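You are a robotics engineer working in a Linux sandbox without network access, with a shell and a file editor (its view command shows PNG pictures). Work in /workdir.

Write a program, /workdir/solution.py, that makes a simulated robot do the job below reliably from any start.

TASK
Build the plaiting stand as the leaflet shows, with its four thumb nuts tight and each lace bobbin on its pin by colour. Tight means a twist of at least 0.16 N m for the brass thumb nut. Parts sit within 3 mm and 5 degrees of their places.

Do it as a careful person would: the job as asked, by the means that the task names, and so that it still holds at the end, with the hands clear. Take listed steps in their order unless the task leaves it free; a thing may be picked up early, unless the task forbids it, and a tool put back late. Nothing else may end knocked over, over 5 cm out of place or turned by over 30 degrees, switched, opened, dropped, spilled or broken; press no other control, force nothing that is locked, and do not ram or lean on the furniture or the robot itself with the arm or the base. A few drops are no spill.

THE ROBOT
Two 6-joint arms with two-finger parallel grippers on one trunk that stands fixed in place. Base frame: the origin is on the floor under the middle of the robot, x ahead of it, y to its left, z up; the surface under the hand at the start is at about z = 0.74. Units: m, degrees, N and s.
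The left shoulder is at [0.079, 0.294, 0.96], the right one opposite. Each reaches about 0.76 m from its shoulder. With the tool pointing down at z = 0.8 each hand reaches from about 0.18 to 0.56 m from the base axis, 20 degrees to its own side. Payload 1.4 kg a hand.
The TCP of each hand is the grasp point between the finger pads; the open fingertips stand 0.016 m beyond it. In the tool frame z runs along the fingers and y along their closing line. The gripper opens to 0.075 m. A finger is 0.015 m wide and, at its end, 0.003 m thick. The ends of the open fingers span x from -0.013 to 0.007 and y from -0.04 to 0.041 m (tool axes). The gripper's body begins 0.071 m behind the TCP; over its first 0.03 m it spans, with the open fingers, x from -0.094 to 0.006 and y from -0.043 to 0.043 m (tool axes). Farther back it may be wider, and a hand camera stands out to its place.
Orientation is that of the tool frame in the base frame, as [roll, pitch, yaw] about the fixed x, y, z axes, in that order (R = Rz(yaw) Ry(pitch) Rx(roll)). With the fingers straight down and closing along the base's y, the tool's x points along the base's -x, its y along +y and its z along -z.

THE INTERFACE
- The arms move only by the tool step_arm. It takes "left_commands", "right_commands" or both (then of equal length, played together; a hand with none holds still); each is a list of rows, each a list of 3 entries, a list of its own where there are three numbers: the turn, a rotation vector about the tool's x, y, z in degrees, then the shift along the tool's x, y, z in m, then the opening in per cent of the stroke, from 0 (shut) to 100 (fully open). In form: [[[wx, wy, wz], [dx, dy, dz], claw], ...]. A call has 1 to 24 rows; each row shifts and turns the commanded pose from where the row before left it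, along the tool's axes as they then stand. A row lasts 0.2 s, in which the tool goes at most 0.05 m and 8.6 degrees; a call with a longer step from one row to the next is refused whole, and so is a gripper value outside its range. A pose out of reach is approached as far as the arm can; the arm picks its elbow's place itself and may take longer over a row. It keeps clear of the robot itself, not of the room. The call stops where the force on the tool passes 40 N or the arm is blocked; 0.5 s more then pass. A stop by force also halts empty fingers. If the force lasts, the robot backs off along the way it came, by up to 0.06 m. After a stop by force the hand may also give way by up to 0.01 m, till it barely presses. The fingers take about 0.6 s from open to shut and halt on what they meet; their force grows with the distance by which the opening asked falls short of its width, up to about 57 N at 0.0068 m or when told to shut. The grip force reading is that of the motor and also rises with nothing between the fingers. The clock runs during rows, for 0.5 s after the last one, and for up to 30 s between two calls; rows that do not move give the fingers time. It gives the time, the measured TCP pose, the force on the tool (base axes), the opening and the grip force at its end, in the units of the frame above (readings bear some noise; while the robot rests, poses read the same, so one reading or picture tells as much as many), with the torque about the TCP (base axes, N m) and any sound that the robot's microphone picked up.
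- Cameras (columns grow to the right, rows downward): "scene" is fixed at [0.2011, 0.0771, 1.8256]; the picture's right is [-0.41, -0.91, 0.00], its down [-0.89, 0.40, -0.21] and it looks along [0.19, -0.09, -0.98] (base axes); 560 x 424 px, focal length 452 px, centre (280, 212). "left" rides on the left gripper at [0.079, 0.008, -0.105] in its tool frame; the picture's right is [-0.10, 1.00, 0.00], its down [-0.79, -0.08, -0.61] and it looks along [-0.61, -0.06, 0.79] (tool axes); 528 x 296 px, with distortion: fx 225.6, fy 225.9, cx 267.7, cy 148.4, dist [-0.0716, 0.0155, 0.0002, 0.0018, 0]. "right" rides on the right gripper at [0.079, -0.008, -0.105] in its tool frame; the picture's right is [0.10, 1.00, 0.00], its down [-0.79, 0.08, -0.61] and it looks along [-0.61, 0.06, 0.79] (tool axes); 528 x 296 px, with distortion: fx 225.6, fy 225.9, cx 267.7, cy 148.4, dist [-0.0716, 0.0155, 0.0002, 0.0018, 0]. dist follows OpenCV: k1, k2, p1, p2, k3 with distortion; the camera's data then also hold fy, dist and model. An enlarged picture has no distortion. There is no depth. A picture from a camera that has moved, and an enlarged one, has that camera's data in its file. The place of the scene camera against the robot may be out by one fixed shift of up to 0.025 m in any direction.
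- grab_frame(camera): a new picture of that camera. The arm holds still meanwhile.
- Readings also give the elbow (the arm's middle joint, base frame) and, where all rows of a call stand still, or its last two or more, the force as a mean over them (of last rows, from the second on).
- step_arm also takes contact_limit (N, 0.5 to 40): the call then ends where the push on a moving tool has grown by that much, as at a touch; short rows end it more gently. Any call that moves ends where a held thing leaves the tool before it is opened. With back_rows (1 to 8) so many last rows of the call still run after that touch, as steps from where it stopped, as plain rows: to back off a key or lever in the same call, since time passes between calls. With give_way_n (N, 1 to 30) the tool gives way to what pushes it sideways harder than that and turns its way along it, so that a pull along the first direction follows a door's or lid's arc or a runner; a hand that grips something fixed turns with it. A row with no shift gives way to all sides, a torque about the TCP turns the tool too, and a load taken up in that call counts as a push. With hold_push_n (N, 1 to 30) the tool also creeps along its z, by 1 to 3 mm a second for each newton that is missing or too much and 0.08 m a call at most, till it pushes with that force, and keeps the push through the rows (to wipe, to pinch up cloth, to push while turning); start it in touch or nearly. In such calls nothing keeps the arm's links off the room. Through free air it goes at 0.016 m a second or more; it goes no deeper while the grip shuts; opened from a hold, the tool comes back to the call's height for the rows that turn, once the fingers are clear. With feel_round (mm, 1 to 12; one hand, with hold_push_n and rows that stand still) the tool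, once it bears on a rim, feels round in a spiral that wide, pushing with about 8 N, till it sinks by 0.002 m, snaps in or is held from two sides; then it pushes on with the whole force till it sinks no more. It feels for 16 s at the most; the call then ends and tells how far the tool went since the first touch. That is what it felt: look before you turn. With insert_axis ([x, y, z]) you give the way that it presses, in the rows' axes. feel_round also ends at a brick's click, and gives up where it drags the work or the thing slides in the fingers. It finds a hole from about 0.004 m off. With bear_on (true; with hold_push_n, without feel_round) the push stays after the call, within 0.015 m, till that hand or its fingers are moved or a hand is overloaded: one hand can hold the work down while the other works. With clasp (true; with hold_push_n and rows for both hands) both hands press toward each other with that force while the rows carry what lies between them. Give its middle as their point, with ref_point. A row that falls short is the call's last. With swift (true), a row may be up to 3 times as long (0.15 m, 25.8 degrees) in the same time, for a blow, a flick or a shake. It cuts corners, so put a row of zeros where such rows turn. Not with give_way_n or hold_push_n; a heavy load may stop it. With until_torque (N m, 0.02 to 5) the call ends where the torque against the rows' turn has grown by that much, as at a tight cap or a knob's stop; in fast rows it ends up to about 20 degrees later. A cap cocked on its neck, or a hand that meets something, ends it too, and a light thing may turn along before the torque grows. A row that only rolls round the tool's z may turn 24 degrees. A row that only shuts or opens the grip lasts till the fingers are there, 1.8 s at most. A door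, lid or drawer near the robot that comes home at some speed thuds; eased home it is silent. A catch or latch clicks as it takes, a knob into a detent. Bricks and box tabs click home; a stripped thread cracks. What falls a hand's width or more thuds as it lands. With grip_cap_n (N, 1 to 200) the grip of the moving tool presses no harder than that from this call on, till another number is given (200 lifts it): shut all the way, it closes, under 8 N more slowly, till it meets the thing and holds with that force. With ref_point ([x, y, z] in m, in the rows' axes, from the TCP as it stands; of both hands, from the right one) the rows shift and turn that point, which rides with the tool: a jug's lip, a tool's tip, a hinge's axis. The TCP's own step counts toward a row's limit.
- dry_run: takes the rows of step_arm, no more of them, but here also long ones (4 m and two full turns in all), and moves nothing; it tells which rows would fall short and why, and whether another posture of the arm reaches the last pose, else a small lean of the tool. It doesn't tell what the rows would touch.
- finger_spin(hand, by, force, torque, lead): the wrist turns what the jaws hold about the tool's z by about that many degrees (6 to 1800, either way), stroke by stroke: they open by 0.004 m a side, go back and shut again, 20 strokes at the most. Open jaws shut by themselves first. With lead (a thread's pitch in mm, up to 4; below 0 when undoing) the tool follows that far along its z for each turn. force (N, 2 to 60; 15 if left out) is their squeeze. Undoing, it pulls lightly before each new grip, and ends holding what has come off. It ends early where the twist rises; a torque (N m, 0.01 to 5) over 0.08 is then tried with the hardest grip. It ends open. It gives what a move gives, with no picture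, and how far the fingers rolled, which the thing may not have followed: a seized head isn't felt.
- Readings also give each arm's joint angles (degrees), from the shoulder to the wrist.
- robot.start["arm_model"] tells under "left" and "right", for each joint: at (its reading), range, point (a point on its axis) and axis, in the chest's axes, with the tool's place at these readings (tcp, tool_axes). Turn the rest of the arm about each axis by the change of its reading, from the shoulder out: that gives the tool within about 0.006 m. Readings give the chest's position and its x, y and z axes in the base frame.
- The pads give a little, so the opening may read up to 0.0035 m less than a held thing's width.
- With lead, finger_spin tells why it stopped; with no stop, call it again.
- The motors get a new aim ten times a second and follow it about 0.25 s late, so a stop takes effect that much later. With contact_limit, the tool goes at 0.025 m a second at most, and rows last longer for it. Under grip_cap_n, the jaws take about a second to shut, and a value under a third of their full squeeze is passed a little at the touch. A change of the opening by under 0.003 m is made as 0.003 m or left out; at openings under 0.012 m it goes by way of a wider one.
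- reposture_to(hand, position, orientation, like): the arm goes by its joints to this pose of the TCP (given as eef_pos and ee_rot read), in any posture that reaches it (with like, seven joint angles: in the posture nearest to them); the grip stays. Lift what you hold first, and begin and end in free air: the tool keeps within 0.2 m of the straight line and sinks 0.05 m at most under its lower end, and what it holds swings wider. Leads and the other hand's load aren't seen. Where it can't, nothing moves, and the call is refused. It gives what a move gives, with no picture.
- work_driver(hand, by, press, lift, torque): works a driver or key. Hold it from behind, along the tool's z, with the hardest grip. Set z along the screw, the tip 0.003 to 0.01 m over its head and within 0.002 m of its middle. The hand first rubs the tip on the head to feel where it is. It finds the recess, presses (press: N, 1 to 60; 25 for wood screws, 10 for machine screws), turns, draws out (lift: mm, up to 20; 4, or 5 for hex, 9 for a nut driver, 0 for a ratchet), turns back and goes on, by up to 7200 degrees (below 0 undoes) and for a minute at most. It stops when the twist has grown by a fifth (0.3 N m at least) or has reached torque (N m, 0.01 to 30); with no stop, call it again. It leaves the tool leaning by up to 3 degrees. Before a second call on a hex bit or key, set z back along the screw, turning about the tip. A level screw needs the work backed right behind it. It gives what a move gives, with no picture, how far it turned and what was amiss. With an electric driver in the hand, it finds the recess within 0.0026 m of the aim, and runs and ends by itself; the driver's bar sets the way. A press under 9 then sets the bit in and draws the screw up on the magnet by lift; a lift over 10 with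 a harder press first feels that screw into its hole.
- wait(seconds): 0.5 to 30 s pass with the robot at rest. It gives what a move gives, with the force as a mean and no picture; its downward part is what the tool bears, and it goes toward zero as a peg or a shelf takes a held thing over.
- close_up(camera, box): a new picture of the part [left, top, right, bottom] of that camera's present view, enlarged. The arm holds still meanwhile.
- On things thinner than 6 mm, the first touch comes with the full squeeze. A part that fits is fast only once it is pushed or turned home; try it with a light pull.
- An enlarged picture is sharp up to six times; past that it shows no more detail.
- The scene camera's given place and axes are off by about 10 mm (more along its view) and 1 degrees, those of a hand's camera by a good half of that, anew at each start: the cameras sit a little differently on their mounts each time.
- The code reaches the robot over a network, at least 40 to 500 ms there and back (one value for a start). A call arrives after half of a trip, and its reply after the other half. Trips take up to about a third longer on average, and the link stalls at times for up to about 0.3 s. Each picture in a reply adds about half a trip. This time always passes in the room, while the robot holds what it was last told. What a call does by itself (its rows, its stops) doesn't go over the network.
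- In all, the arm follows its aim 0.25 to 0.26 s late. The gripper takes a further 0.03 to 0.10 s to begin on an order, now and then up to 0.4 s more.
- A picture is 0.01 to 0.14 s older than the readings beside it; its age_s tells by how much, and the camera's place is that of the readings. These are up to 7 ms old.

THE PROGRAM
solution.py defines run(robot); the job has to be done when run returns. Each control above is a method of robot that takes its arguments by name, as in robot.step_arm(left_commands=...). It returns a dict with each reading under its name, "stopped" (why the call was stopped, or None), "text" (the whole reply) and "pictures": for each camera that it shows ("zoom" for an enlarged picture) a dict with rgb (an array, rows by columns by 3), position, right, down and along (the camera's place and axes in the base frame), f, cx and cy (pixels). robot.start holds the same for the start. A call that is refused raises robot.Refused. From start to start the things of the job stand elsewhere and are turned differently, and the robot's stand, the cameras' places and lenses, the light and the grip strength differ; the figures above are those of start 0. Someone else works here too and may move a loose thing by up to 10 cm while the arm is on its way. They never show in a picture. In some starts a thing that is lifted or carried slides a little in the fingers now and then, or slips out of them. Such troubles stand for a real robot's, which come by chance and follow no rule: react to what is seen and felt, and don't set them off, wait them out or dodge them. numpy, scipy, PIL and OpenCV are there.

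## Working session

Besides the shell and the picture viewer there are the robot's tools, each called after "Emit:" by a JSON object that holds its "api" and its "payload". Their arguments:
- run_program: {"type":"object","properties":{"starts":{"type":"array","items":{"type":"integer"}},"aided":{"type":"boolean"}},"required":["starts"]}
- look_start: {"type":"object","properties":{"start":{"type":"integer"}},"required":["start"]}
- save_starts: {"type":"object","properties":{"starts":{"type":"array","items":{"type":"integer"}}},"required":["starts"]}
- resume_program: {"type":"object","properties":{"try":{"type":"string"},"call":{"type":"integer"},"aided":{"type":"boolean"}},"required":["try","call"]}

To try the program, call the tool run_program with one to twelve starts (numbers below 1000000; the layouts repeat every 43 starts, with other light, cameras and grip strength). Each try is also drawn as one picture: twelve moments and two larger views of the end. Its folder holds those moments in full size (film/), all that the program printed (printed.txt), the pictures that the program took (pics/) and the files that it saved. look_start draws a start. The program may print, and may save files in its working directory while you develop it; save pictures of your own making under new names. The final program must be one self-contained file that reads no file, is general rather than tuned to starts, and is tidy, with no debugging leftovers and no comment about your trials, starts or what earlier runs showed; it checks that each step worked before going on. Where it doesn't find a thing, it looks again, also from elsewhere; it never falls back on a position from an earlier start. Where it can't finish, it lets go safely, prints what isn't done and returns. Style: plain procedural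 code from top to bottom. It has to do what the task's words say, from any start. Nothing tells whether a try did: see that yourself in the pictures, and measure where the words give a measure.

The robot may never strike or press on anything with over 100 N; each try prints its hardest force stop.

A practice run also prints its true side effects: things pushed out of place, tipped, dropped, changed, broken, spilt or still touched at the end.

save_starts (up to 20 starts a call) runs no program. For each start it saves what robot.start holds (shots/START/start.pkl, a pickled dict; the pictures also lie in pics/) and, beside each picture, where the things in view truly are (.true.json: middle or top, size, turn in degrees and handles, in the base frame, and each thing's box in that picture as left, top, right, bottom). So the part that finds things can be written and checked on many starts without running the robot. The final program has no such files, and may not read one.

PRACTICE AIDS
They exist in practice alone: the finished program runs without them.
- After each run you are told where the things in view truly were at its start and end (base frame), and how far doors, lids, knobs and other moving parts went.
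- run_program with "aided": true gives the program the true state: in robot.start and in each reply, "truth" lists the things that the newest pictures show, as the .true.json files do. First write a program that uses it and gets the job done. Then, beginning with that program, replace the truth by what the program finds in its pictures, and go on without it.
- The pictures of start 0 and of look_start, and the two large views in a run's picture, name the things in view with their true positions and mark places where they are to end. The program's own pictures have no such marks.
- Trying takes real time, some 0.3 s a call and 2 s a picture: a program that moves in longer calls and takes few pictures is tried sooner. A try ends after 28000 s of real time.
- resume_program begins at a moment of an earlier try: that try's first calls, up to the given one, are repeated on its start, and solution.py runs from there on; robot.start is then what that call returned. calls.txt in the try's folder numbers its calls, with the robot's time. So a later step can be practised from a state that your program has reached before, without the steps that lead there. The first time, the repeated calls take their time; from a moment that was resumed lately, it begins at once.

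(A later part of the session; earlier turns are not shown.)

View /tmp/a.png

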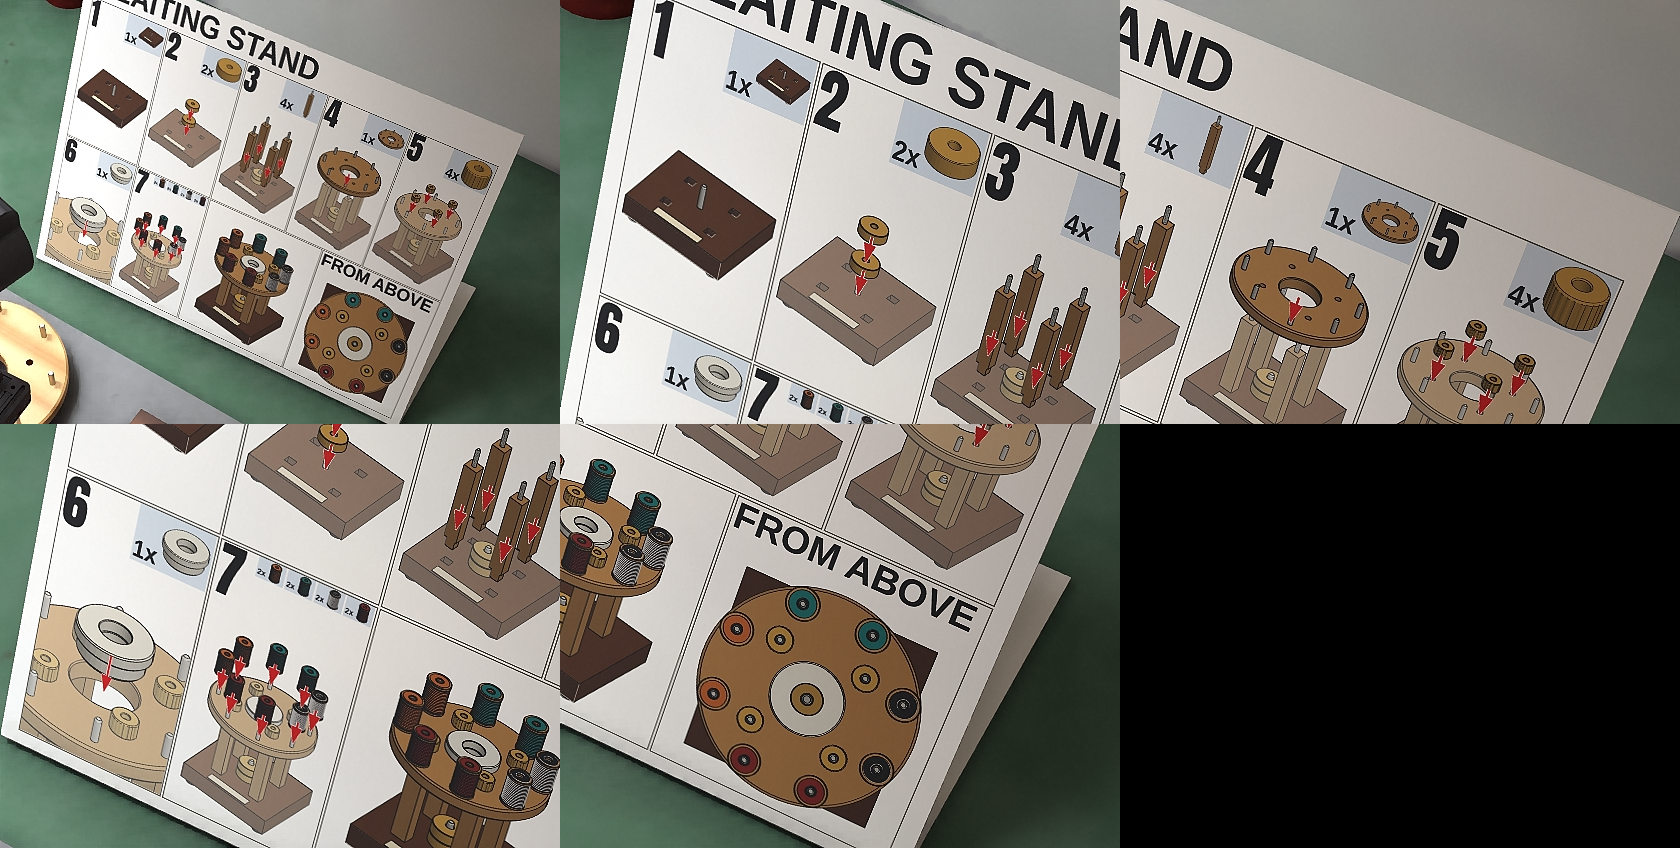

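View /tmp/b.png

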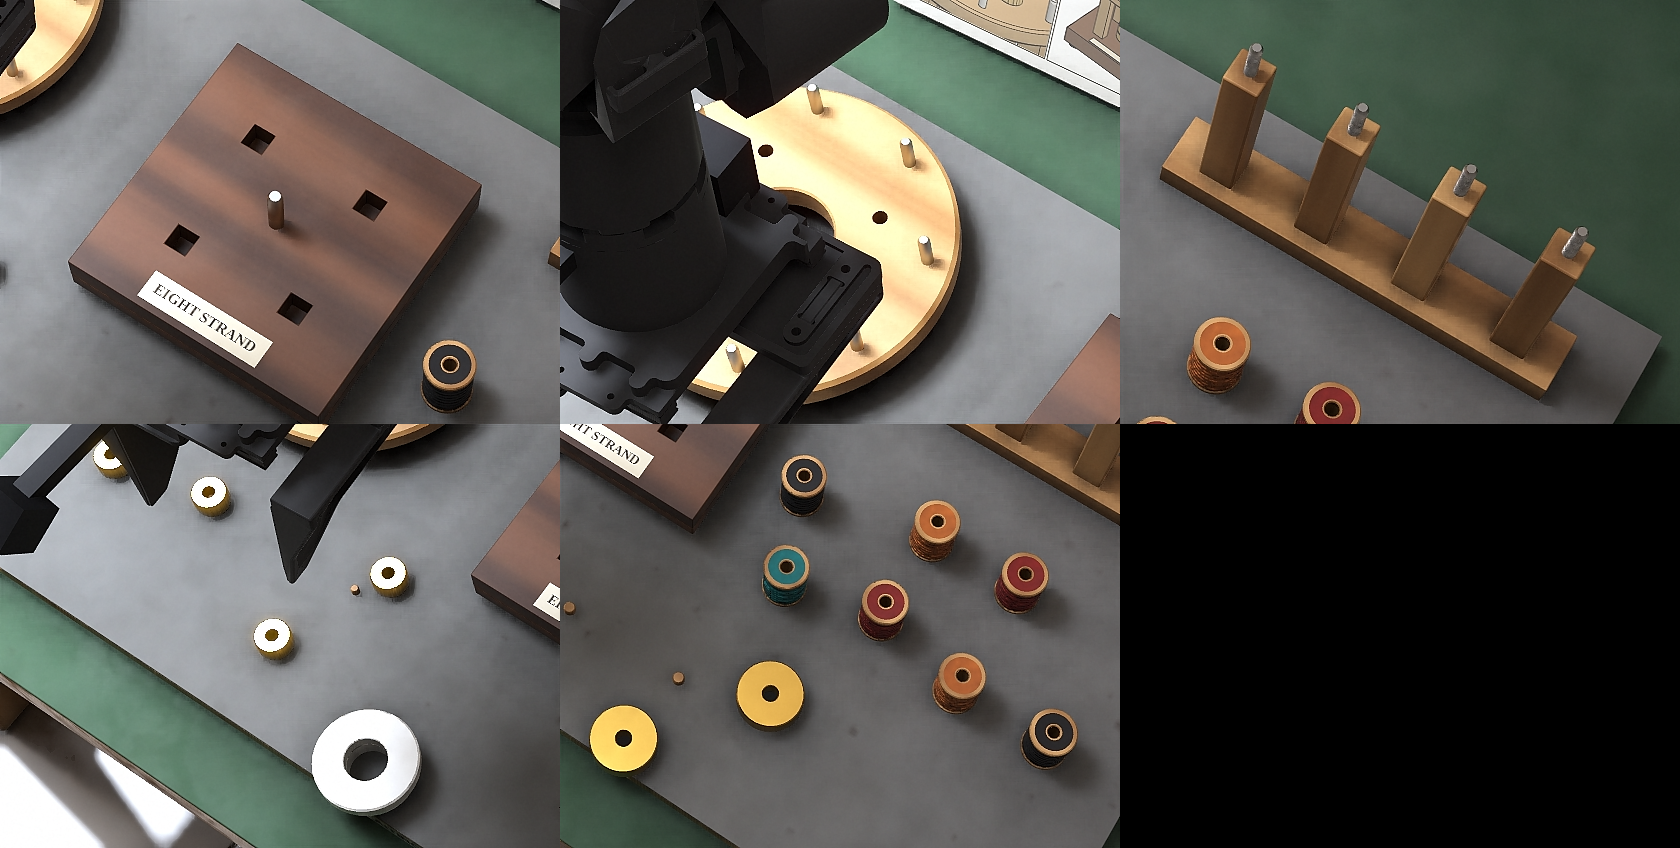

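View /tmp/m1.png

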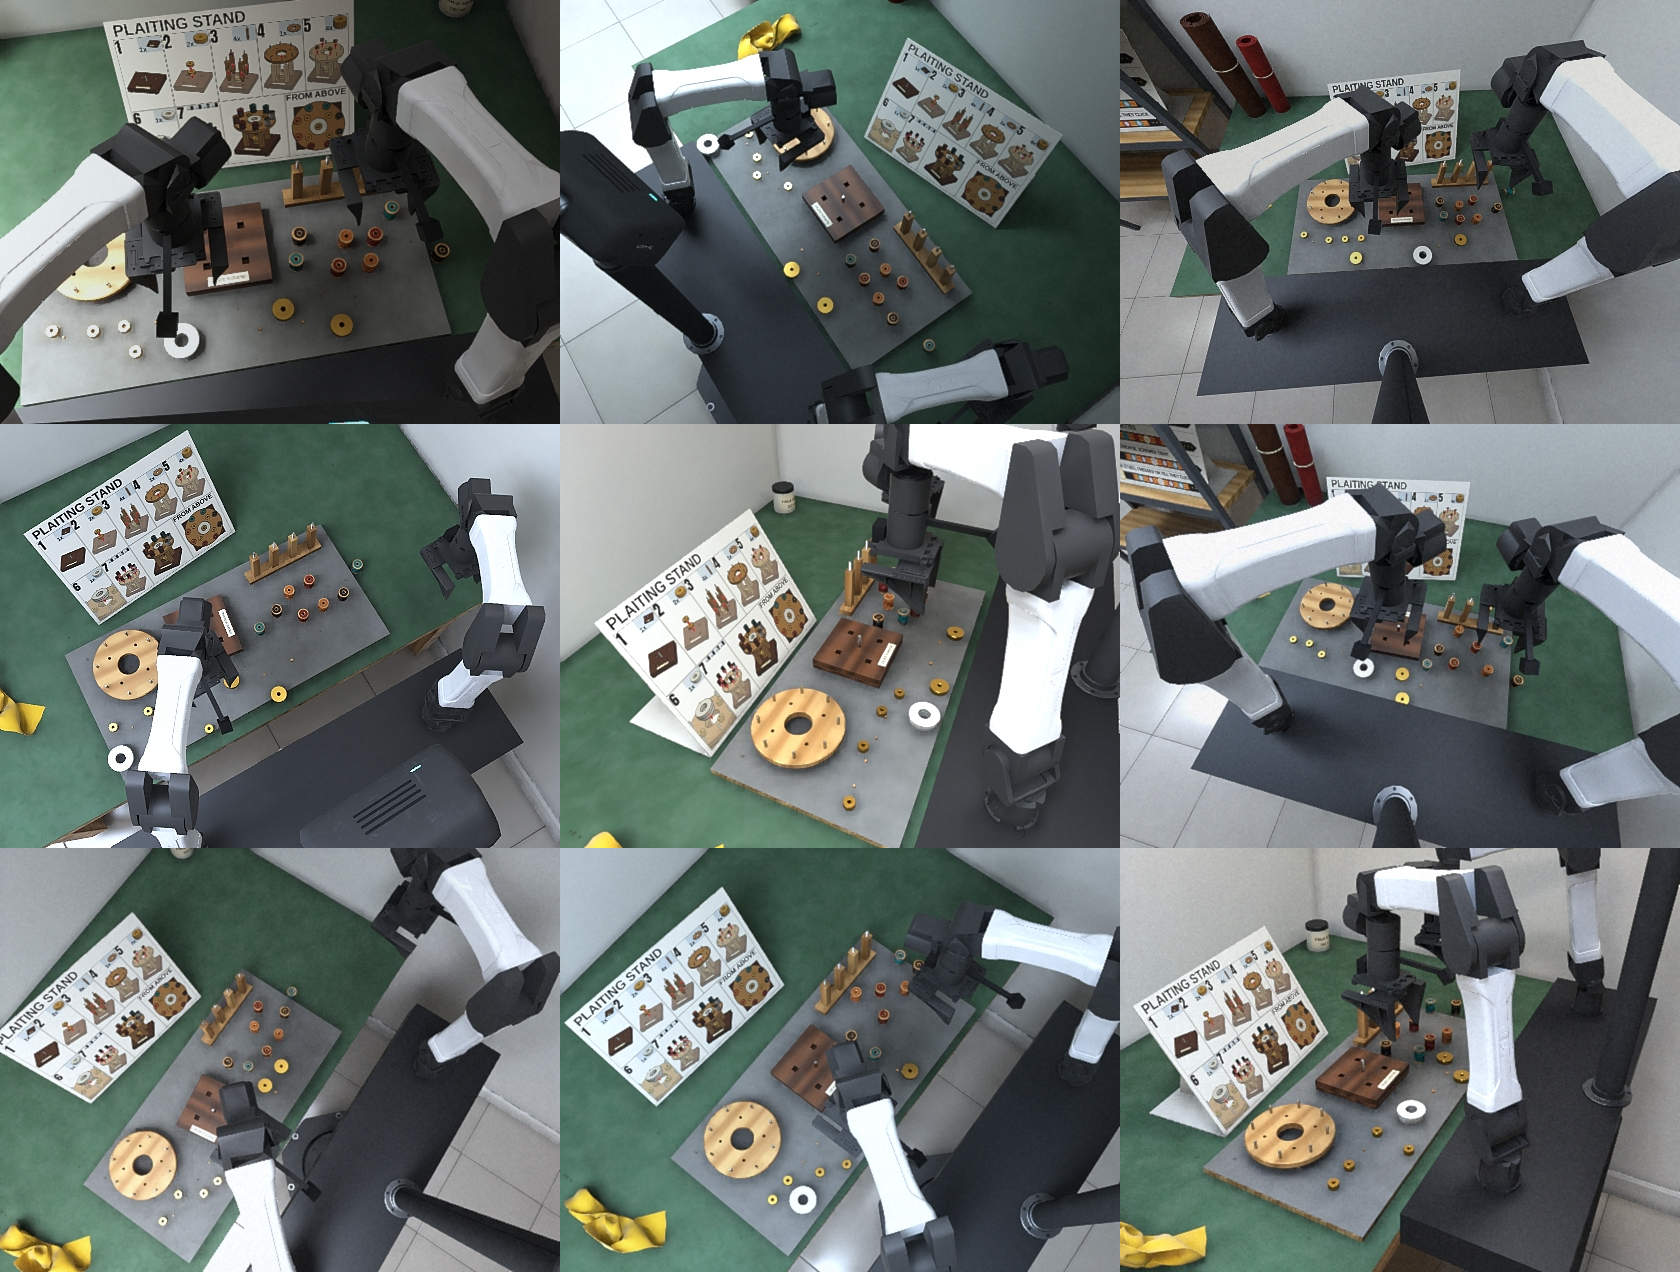

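```bash
cd /workdir; python3 - <<'EOF'
import json,pickle,numpy as np
for i in range(20):
    T={}
    for c in ('scene','left','right'):
        for t in json.load(open(f'shots/{i}/pics/000_{c}.true.json'))['things']:
            T[(t['name'],tuple(t['centre']))]=t
    s=pickle.load(open(f'shots/{i}/start.pkl','rb'))
    f=[t for t in T.values() if 'foot' in t['name']][0]
    c=np.array(f['centre'])
    print(i,'foot',f['centre'],f['yaw'],f['foot_top_z'],'cam',s['pictures']['scene']['position'],s['pictures']['scene']['f'],'chest',s['chest position'], s['arm_model']['left']['point'][0],s['arm_model']['right']['point'][0])
    out=[]
    for t in T.values():
        if t is f: continue
        d=np.array(t['centre'])-c
        n=t['name'].replace('lace ','').replace('stand ','').replace('brass ','')
        out.append(f"{n[:9]}({d[0]*1000:.0f},{d[1]*1000:.0f},{t['centre'][2]*1000:.0f}"+(f",T{t['tilt']}" if t['tilt'] else '')+(f",y{t['yaw']:.0f}" if 'top' in n or ('leg' in n and t['yaw']!=-90) else '')+')')
    print('   ',' '.join(out))
EOF
```

```text
0 foot [0.445, 0.165, 0.784] -90.0 [0.754, 0.815] cam [0.2011 0.0771 1.8256] 451.7 chest [0.0, -0.0002, 0.96] [0.06, 0.3, -0.0409] [0.06, -0.3, -0.0409]
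    counterwe(-167,249,760) counterwe(-173,-188,760) leg(85,-145,823) leg(85,-197,823) leg(85,-249,823) leg(85,-301,823) round top(25,230,784,y-90) white gui(-141,15,764) red bobbi(-70,-192,771) red bobbi(13,-283,771) black bob(0,-135,771) black bob(-39,-401,757) teal bobb(-22,-334,771) teal bobb(-70,-135,771) orange bo(-70,-249,771)
1 foot [0.503, 0.115, 0.784] -90.0 [0.754, 0.815] cam [ 0.1363 -0.1684  1.7539] 464.8 chest [-0.0, -0.0002, 0.9602] [0.06, 0.3, -0.0409] [0.06, -0.3, -0.0409]
    counterwe(-130,-164,760) counterwe(-196,-110,760) leg(86,-144,823) leg(86,-196,823) leg(86,-248,823) leg(86,-300,823) round top(24,231,784,y-90) white gui(-191,61,764) red bobbi(-56,-192,771) red bobbi(1,-249,771) black bob(-17,-114,771) black bob(-69,-306,771) teal bobb(18,-396,757) teal bobb(-69,-135,771) orange bo(-69,-249,771)
2 foot [0.445, 0.165, 0.784] -90.0 [0.754, 0.815] cam [ 0.12   -0.0067  1.773 ] 509.1 chest [0.0001, -0.0002, 0.96] [0.06, 0.3, -0.0409] [0.06, -0.3, -0.0409]
    counterwe(-202,-155,760) counterwe(-216,-227,757,T46) leg(85,-145,823) leg(85,-197,823) leg(85,-249,823) leg(85,-301,823) round top(25,230,784,y-90) white gui(-174,-4,764) red bobbi(-70,-192,771) red bobbi(48,-274,771) black bob(0,-135,771) black bob(-46,-347,771) teal bobb(26,-351,771) teal bobb(-49,-143,771) orange bo(-31,-255,771)
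3 foot [0.382, 0.074, 0.784] 77.0 [0.754, 0.815] cam [ 0.1081 -0.1778  1.752 ] 472.6 chest [-0.0002, -0.0001, 0.9601] [0.06, 0.3, -0.0409] [0.06, -0.3, -0.0409]
    counterwe(-172,80,760) counterwe(-187,-171,760) leg(98,-163,823,y-89) leg(98,-215,823,y-89) leg(99,-267,823,y-89) leg(100,-319,823,y-89) round top(32,211,784,y-89) white gui(-184,11,764) red bobbi(-62,-228,771) red bobbi(38,-276,771) black bob(21,-145,771) black bob(-28,-348,771) teal bobb(34,-423,752,T90) teal bobb(-60,-128,771) orange bo(-40,-271,771)
4 foot [0.486, 0.088, 0.784] -179.0 [0.754, 0.815] cam [0.119  0.7249 1.2166] 497.6 chest [-0.0001, -0.0, 0.96] [0.06, 0.3, -0.0409] [0.06, -0.3, -0.0409]
    counterwe(-198,-140,760) counterwe(-144,-208,760) leg(86,-174,823,y-92) leg(84,-226,823,y-92) leg(82,-278,823,y-92) leg(81,-330,823,y-92) round top(37,203,784,y-92) white gui(-172,19,764) red bobbi(-71,-216,771) red bobbi(39,-298,771) black bob(11,-140,771) black bob(-48,-328,771) teal bobb(-28,-376,771) teal bobb(-50,-163,771) orange bo(-40,-259,771)
5 foot [0.454, 0.165, 0.784] -90.0 [0.754, 0.815] cam [ 0.1843 -0.1207  1.787 ] 506.9 chest [-0.0001, -0.0, 0.9601] [0.06, 0.3, -0.0409] [0.06, -0.3, -0.0409]
    counterwe(-183,-54,760) counterwe(-117,-54,760) leg(85,-145,823) leg(85,-197,823) leg(85,-249,823) leg(85,-301,823) round top(25,230,784,y-90) white gui(-181,90,764) red bobbi(-70,-192,771) red bobbi(43,-211,771) black bob(0,-135,771) black bob(-80,-291,771) teal bobb(-8,-339,771) teal bobb(-70,-135,771) orange bo(-70,-249,771)
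6 foot [0.47, 0.164, 0.784] -4.0 [0.754, 0.815] cam [ 0.1855 -0.0098  1.7897] 506.0 chest [-0.0, 0.0, 0.9601] [0.06, 0.3, -0.0409] [0.06, -0.3, -0.0409]
    counterwe(-148,-97,760) counterwe(-138,235,760) leg(114,-146,823,y-91) leg(113,-198,823,y-91) leg(112,-250,823,y-91) leg(111,-302,823,y-91) round top(60,230,784,y-91) white gui(-157,81,764) red bobbi(-42,-190,771) red bobbi(27,-248,771) black bob(29,-134,771) black bob(75,-385,752,T90) teal bobb(68,-341,771) teal bobb(-17,-134,771) orange bo(-43,-247,771)
7 foot [0.545, 0.015, 0.784] -90.0 [0.754, 0.815] cam [0.3488 0.244  1.7535] 460.9 chest [0.0001, -0.0001, 0.96] [0.06, 0.3, -0.0409] [0.06, -0.3, -0.0409]
    counterwe(-120,-27,760) counterwe(-128,-117,760) leg(85,-145,823) leg(85,-197,823) leg(85,-249,823) leg(85,-301,823) round top(25,230,784,y-90) white gui(-145,55,764) red bobbi(-85,-209,771) red bobbi(33,-240,771) black bob(0,-135,771) black bob(-87,-343,771) teal bobb(19,-295,771) teal bobb(-70,-135,771) orange bo(-70,-249,771)
8 foot [0.495, 0.115, 0.784] -90.0 [0.754, 0.815] cam [ 0.26   -0.1178  1.7946] 434.8 chest [-0.0, -0.0001, 0.9599] [0.06, 0.3, -0.0409] [0.06, -0.3, -0.0409]
    counterwe(-207,-124,760) counterwe(-129,-126,760) leg(85,-145,823) leg(85,-197,823) leg(85,-249,823) leg(85,-301,823) round top(25,230,784,y-90) white gui(-196,73,764) red bobbi(-45,-194,771) red bobbi(0,-249,771) black bob(0,-135,771) black bob(-57,-386,757) teal bobb(43,-275,771) teal bobb(-59,-132,771) orange bo(-70,-249,771)
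9 foot [0.395, 0.015, 0.784] -90.0 [0.754, 0.815] cam [-0.0065 -0.046   1.7054] 555.2 chest [-0.0002, 0.0001, 0.96] [0.06, 0.3, -0.0409] [0.06, -0.3, -0.0409]
    counterwe(-125,-85,760) counterwe(-168,-178,760) leg(85,-145,823) leg(85,-197,823) leg(85,-249,823) leg(85,-301,823) round top(25,230,784,y-90) white gui(-152,90,764) red bobbi(-70,-192,771) red bobbi(-23,-268,771) black bob(0,-135,771) black bob(-68,-380,757) teal bobb(23,-310,771) teal bobb(-47,-121,771) orange bo(-70,-249,771)
10 foot [0.395, 0.115, 0.784] -90.0 [0.754, 0.815] cam [ 0.0569 -0.3707  2.1147] 582.5 chest [0.0, -0.0001, 0.96] [0.06, 0.3, -0.0409] [0.06, -0.3, -0.0409]
    counterwe(-180,-189,760) counterwe(-198,-71,760) leg(85,-145,823) leg(85,-197,823) leg(85,-249,823) leg(85,-301,823) round top(25,230,784,y-90) white gui(-197,339,764) red bobbi(-70,-192,771) red bobbi(0,-249,771) black bob(0,-135,771) black bob(-70,-306,771) teal bobb(-36,-401,757) teal bobb(-70,-135,771) orange bo(-70,-249,771)
11 foot [0.395, -0.035, 0.784] -90.0 [0.754, 0.815] cam [ 0.0332 -0.0055  1.449 ] 228.1 chest [0.0001, -0.0, 0.9598] [0.06, 0.3, -0.0409] [0.06, -0.3, -0.0409]
    counterwe(-135,-186,760) counterwe(-174,150,760) leg(85,-145,823) leg(85,-197,823) leg(85,-249,823) leg(85,-301,823) round top(25,230,784,y-90) white gui(-180,-57,764) red bobbi(-70,-192,771) red bobbi(0,-249,771) black bob(0,-135,771) black bob(-34,-326,771) teal bobb(39,-396,752,T90) teal bobb(-54,-139,771) orange bo(-70,-249,771)
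12 foot [0.503, 0.058, 0.784] -7.0 [0.754, 0.815] cam [0.0681 0.0928 2.1205] 582.5 chest [-0.0001, -0.0, 0.9599] [0.06, 0.3, -0.0409] [0.06, -0.3, -0.0409]
    counterwe(-217,-89,760) counterwe(-133,-7,760) leg(77,-188,823) leg(77,-240,823) leg(77,-292,823) leg(77,-344,823) round top(17,187,784,y-90) white gui(-172,298,764) red bobbi(-78,-235,771) red bobbi(-8,-292,771) black bob(-36,-184,771) black bob(-78,-349,771) teal bobb(-27,-422,757) teal bobb(-56,-126,771) orange bo(-78,-292,771)
13 foot [0.395, 0.015, 0.784] -90.0 [0.754, 0.815] cam [0.1511 0.6512 1.4115] 438.3 chest [0.0001, -0.0002, 0.9598] [0.06, 0.3, -0.0409] [0.06, -0.3, -0.0409]
    counterwe(-184,22,760) counterwe(-176,-154,760) leg(85,-145,823) leg(85,-197,823) leg(85,-249,823) leg(85,-301,823) round top(25,230,784,y-90) white gui(-177,111,764) red bobbi(-70,-192,771) red bobbi(35,-252,771) black bob(-4,-107,771) black bob(-60,-387,757) teal bobb(25,-310,771) teal bobb(-51,-151,771) orange bo(-70,-249,771)
14 foot [0.384, 0.102, 0.784] 93.0 [0.754, 0.815] cam [0.0315 0.0195 1.4494] 255.3 chest [-0.0, 0.0002, 0.9599] [0.06, 0.3, -0.0409] [0.06, -0.3, -0.0409]
    counterwe(-122,-43,760) counterwe(-192,-60,760) leg(96,-132,823) leg(96,-184,823) leg(96,-236,823) leg(96,-288,823) round top(36,243,784,y-90) white gui(-134,68,764) red bobbi(-59,-179,771) red bobbi(11,-236,771) black bob(-27,-130,771) black bob(-60,-365,757) teal bobb(51,-324,771) teal bobb(-82,-105,771) orange bo(-55,-276,771)
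15 foot [0.447, 0.083, 0.784] -171.0 [0.754, 0.815] cam [0.2669 0.0571 1.8112] 392.9 chest [-0.0001, -0.0, 0.96] [0.06, 0.3, -0.0409] [0.06, -0.3, -0.0409]
    counterwe(-76,-199,760) counterwe(-69,-131,760) leg(133,-163,823) leg(133,-215,823) leg(133,-267,823) leg(133,-319,823) round top(73,212,784,y-90) white gui(-141,33,764) red bobbi(-22,-210,771) red bobbi(69,-301,771) black bob(47,-126,771) black bob(-1,-329,771) teal bobb(17,-392,757) teal bobb(-5,-147,771) orange bo(-22,-267,771)
16 foot [0.522, 0.016, 0.784] -90.0 [0.754, 0.815] cam [0.2321 0.2948 2.0357] 582.5 chest [-0.0, -0.0001, 0.9602] [0.06, 0.3, -0.0409] [0.06, -0.3, -0.0409]
    counterwe(-173,77,760) counterwe(-175,-130,760) leg(85,-145,823) leg(85,-197,823) leg(85,-249,823) leg(85,-301,823) round top(24,230,784,y-90) white gui(-164,250,764) red bobbi(-47,-198,771) red bobbi(0,-249,771) black bob(-19,-109,771) black bob(-37,-355,771) teal bobb(15,-349,771) teal bobb(-88,-110,771) orange bo(-45,-290,771)
17 foot [0.445, 0.065, 0.784] -90.0 [0.754, 0.815] cam [-0.0976  0.9518  1.5173] 582.5 chest [0.0, -0.0, 0.9599] [0.06, 0.3, -0.0409] [0.06, -0.3, -0.0409]
    counterwe(-186,-113,760) counterwe(-123,-162,760) leg(85,-145,823) leg(85,-197,823) leg(85,-249,823) leg(85,-301,823) round top(25,230,784,y-90) white gui(-145,55,764) red bobbi(-70,-192,771) red bobbi(0,-249,771) black bob(9,-119,771) black bob(-50,-400,757) teal bobb(4,-353,771) teal bobb(-70,-135,771) orange bo(-94,-238,771)
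18 foot [0.545, 0.065, 0.784] -90.0 [0.754, 0.815] cam [0.1599 0.1966 2.1107] 582.5 chest [-0.0, -0.0001, 0.9602] [0.06, 0.3, -0.0409] [0.06, -0.3, -0.0409]
    counterwe(-88,159,760) counterwe(-183,-190,760) leg(85,-145,823) leg(85,-197,823) leg(85,-249,823) leg(85,-301,823) round top(25,230,784,y-90) white gui(-170,218,764) red bobbi(-49,-199,771) red bobbi(-2,-234,771) black bob(0,-135,771) black bob(-73,-332,771) teal bobb(28,-284,771) teal bobb(-60,-106,771) orange bo(-67,-258,771)
19 foot [0.431, 0.058, 0.784] -90.0 [0.754, 0.815] cam [0.0381 0.808  1.1923] 551.1 chest [-0.0001, -0.0, 0.9599] [0.06, 0.3, -0.0409] [0.06, -0.3, -0.0409]
    counterwe(-179,37,760) counterwe(-178,161,760) leg(85,-145,823) leg(85,-197,823) leg(84,-249,823) leg(84,-301,823) round top(25,230,784,y-90) white gui(-107,373,760,T25) red bobbi(-70,-192,771) red bobbi(32,-252,771) black bob(0,-135,771) black bob(-31,-334,771) teal bobb(41,-408,752,T90) teal bobb(-70,-135,771) orange bo(-71,-249,771)
```

```bash
cd /workdir; cat > solution.py <<'EOF'
import numpy as np, time, os, sys
def run(robot):
    print(os.getcwd(), sys.path, os.cpu_count(), [m for m in dir(robot) if not m.startswith('_')])
    def show(tag,r,t0):
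        print(tag, r['time_s'], r['left_eef_pos'], r['left_ee_rot'], r['left_force'], r['left_moment'], r['left_joint angles'], r['stopped'], list(r.get('pictures',{}).keys()), round(time.time()-t0,2))
    t0=time.time(); r=robot.step_arm(left_commands=[[[0,0,0],[0,0,0],100]]); show('zero',r,t0)
    print(r['text']); print(r.keys())
    for k in range(3):
        t0=time.time(); r=robot.step_arm(left_commands=[[[0,0,0],[0,0,0],100]]); show('zero',r,t0)
    t0=time.time(); r=robot.step_arm(left_commands=[[[0,0,0],[-0.02,0,0.02],100]]*4); show('move',r,t0)
    for k in range(3):
        t0=time.time(); r=robot.step_arm(left_commands=[[[0,0,0],[0,0,0],100]]); show('zero',r,t0)
    for ax in range(3):
      for sg in (1,-1):
        for k in range(8):
            d=[0,0,0]; d[ax]=0.001*sg
            t0=time.time(); r=robot.step_arm(left_commands=[[[0,0,0],d,100]]); show(f'ax{ax} {sg}',r,t0)
    t0=time.time(); r=robot.wait(seconds=5); show('wait',r,t0)
    t0=time.time(); r=robot.grab_frame(camera='left'); print(r['text'], r.keys(), time.time()-t0)
    t0=time.time(); r=robot.close_up(camera='left',box=[180,100,356,198]); print(r['text'], time.time()-t0)
    print({k:(v if k!='rgb' else v.shape) for k,v in r["pictures"]["zoom"].items()})
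    print([t['name'] for t in r['truth']] if isinstance(r['truth'],list) else r['truth'])
    t0=time.time(); r=robot.close_up(camera='left',box=[200,40,330,250]); print(r['text'], time.time()-t0)
    print({k:(v if k!='rgb' else v.shape) for k,v in r["pictures"]["zoom"].items()})
    t0=time.time(); r=robot.close_up(camera='left',box=[0,0,528,296]); print(r['text'], time.time()-t0)
    print({k:(v if k!='rgb' else v.shape) for k,v in r["pictures"]["zoom"].items()})
    r=robot.dry_run(left_commands=[[[0,0,0],[-0.2,0,0.0],100]]); print(r)
EOF
```

```text
(no output)
```

Emit:
{"api": "run_program", "payload": {"starts": [1], "aided": true}}

```text
start 1: the program ran to its end; ended at 49 s after 62 calls; force stops 0; side effects: none; picture: runs/004_start1/film.png
truly, at the start (base frame, m): plaiting stand foot middle [0.503, 0.115, 0.784], turned -90.0 degrees; brass counterweight middle [0.373, -0.049, 0.76], turned -76.0 degrees; brass counterweight middle [0.307, 0.005, 0.76], turned -170.0 degrees; stand leg middle [0.589, -0.029, 0.823], turned -90.0 degrees; stand leg middle [0.589, -0.081, 0.823], turned -90.0 degrees; stand leg middle [0.589, -0.133, 0.823], turned -90.0 degrees; stand leg middle [0.589, -0.185, 0.823], turned -90.0 degrees; round stand top middle [0.527, 0.346, 0.784], turned -90.0 degrees; white lace guide middle [0.312, 0.176, 0.764], turned -102.0 degrees; red lace bobbin middle [0.447, -0.077, 0.771], turned -125.0 degrees; red lace bobbin middle [0.504, -0.134, 0.771], turned -90.0 degrees; black lace bobbin middle [0.486, 0.001, 0.771], turned -144.0 degrees; black lace bobbin middle [0.434, -0.191, 0.771], turned -90.0 degrees; teal lace bobbin middle [0.521, -0.281, 0.757], turned -168.0 degrees; teal lace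 bobbin middle [0.434, -0.02, 0.771], turned -90.0 degrees; orange lace bobbin middle [0.434, -0.134, 0.771], turned -90.0 degrees
truly, at the end (base frame, m): plaiting stand foot middle [0.503, 0.115, 0.784], turned -90.0 degrees; brass counterweight middle [0.373, -0.049, 0.76], turned -76.0 degrees; brass counterweight middle [0.307, 0.005, 0.76], turned -170.0 degrees; stand leg middle [0.589, -0.029, 0.823], turned -90.0 degrees; stand leg middle [0.589, -0.081, 0.823], turned -90.0 degrees; stand leg middle [0.589, -0.133, 0.823], turned -90.0 degrees; stand leg middle [0.589, -0.185, 0.823], turned -90.0 degrees; round stand top middle [0.527, 0.346, 0.784], turned -90.0 degrees; white lace guide middle [0.312, 0.176, 0.764], turned -102.0 degrees; red lace bobbin middle [0.447, -0.077, 0.771], turned -125.0 degrees; red lace bobbin middle [0.504, -0.134, 0.771], turned -90.0 degrees; black lace bobbin middle [0.486, 0.001, 0.771], turned -144.0 degrees; black lace bobbin middle [0.434, -0.191, 0.771], turned -90.0 degrees; teal lace bobbin middle [0.521, -0.281, 0.757], turned -168.0 degrees; teal lace bobbin middle [0.434, -0.02, 0.771], turned -90.0 degrees; orange lace bobbin middle [0.434, -0.134, 0.771], turned -90.0 degrees
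ast pose from here; it does with the tool turned by [0.0, -30.0, 0.0] degrees about the base axes)', 'truth': [{'name': 'plaiting stand foot', 'centre': [0.503, 0.115, 0.784], 'size': [0.15, 0.15, 0.061], 'yaw': -90.0, 'tilt': 0, 'foot_top_z': [0.754, 0.815]}, {'name': 'brass counterweight', 'centre': [0.373, -0.049, 0.76], 'size': [0.038, 0.038, 0.012], 'yaw': -76.0, 'tilt': 0, 'foot_top_z': [0.754, 0.766]}, {'name': 'brass counterweight', 'centre': [0.307, 0.005, 0.76], 'size': [0.038, 0.038, 0.012], 'yaw': -170.0, 'tilt': 0, 'foot_top_z': [0.754, 0.766]}, {'name': 'stand leg', 'centre': [0.589, -0.029, 0.823], 'size': [0.018, 0.018, 0.137], 'yaw': -90.0, 'tilt': 0, 'foot_top_z': [0.755, 0.892]}, {'name': 'stand leg', 'centre': [0.589, -0.081, 0.823], 'size': [0.018, 0.018, 0.137], 'yaw': -90.0, 'tilt': 0, 'foot_top_z': [0.755, 0.892]}, {'name': 'stand leg', 'centre': [0.589, -0.133, 0.823], 'size': [0.018, 0.018, 0.137], 'yaw': -90.0, 'tilt': 0, 'foot_top_z': [0.755, 0.892]}, {'name': 'stand leg', 'centre': [0.589, -0.185, 0.823], 'size': [0.018, 0.018, 0.137], 'yaw': -90.0, 'tilt': 0, 'foot_top_z': [0.755, 0.892]}, {'name': 'round stand top', 'centre': [0.527, 0.346, 0.784], 'size': [0.17, 0.17, 0.032], 'yaw': -90.0, 'tilt': 0, 'foot_top_z': [0.768, 0.8]}, {'name': 'white lace guide', 'centre': [0.312, 0.176, 0.764], 'size': [0.058, 0.058, 0.021], 'yaw': -102.0, 'tilt': 0, 'foot_top_z': [0.754, 0.775]}, {'name': 'red lace bobbin', 'centre': [0.447, -0.077, 0.771], 'size': [0.026, 0.025, 0.034], 'yaw': -125.0, 'tilt': 0, 'foot_top_z': [0.754, 0.788]}, {'name': 'red lace bobbin', 'centre': [0.504, -0.134, 0.771], 'size': [0.026, 0.025, 0.034], 'yaw': -90.0, 'tilt': 0, 'foot_top_z': [0.754, 0.788]}, {'name': 'black lace bobbin', 'centre': [0.486, 0.001, 0.771], 'size':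 [0.026, 0.025, 0.034], 'yaw': -144.0, 'tilt': 0, 'foot_top_z': [0.754, 0.788]}, {'name': 'black lace bobbin', 'centre': [0.434, -0.191, 0.771], 'size': [0.026, 0.025, 0.034], 'yaw': -90.0, 'tilt': 0, 'foot_top_z': [0.754, 0.788]}, {'name': 'teal lace bobbin', 'centre': [0.521, -0.281, 0.757], 'size': [0.026, 0.025, 0.034], 'yaw': -168.0, 'tilt': 0, 'foot_top_z': [0.74, 0.774]}, {'name': 'teal lace bobbin', 'centre': [0.434, -0.02, 0.771], 'size': [0.026, 0.025, 0.034], 'yaw': -90.0, 'tilt': 0, 'foot_top_z': [0.754, 0.788]}, {'name': 'orange lace bobbin', 'centre': [0.434, -0.134, 0.771], 'size': [0.026, 0.025, 0.034], 'yaw': -90.0, 'tilt': 0, 'foot_top_z': [0.754, 0.788]}], 'pictures': {}}
```

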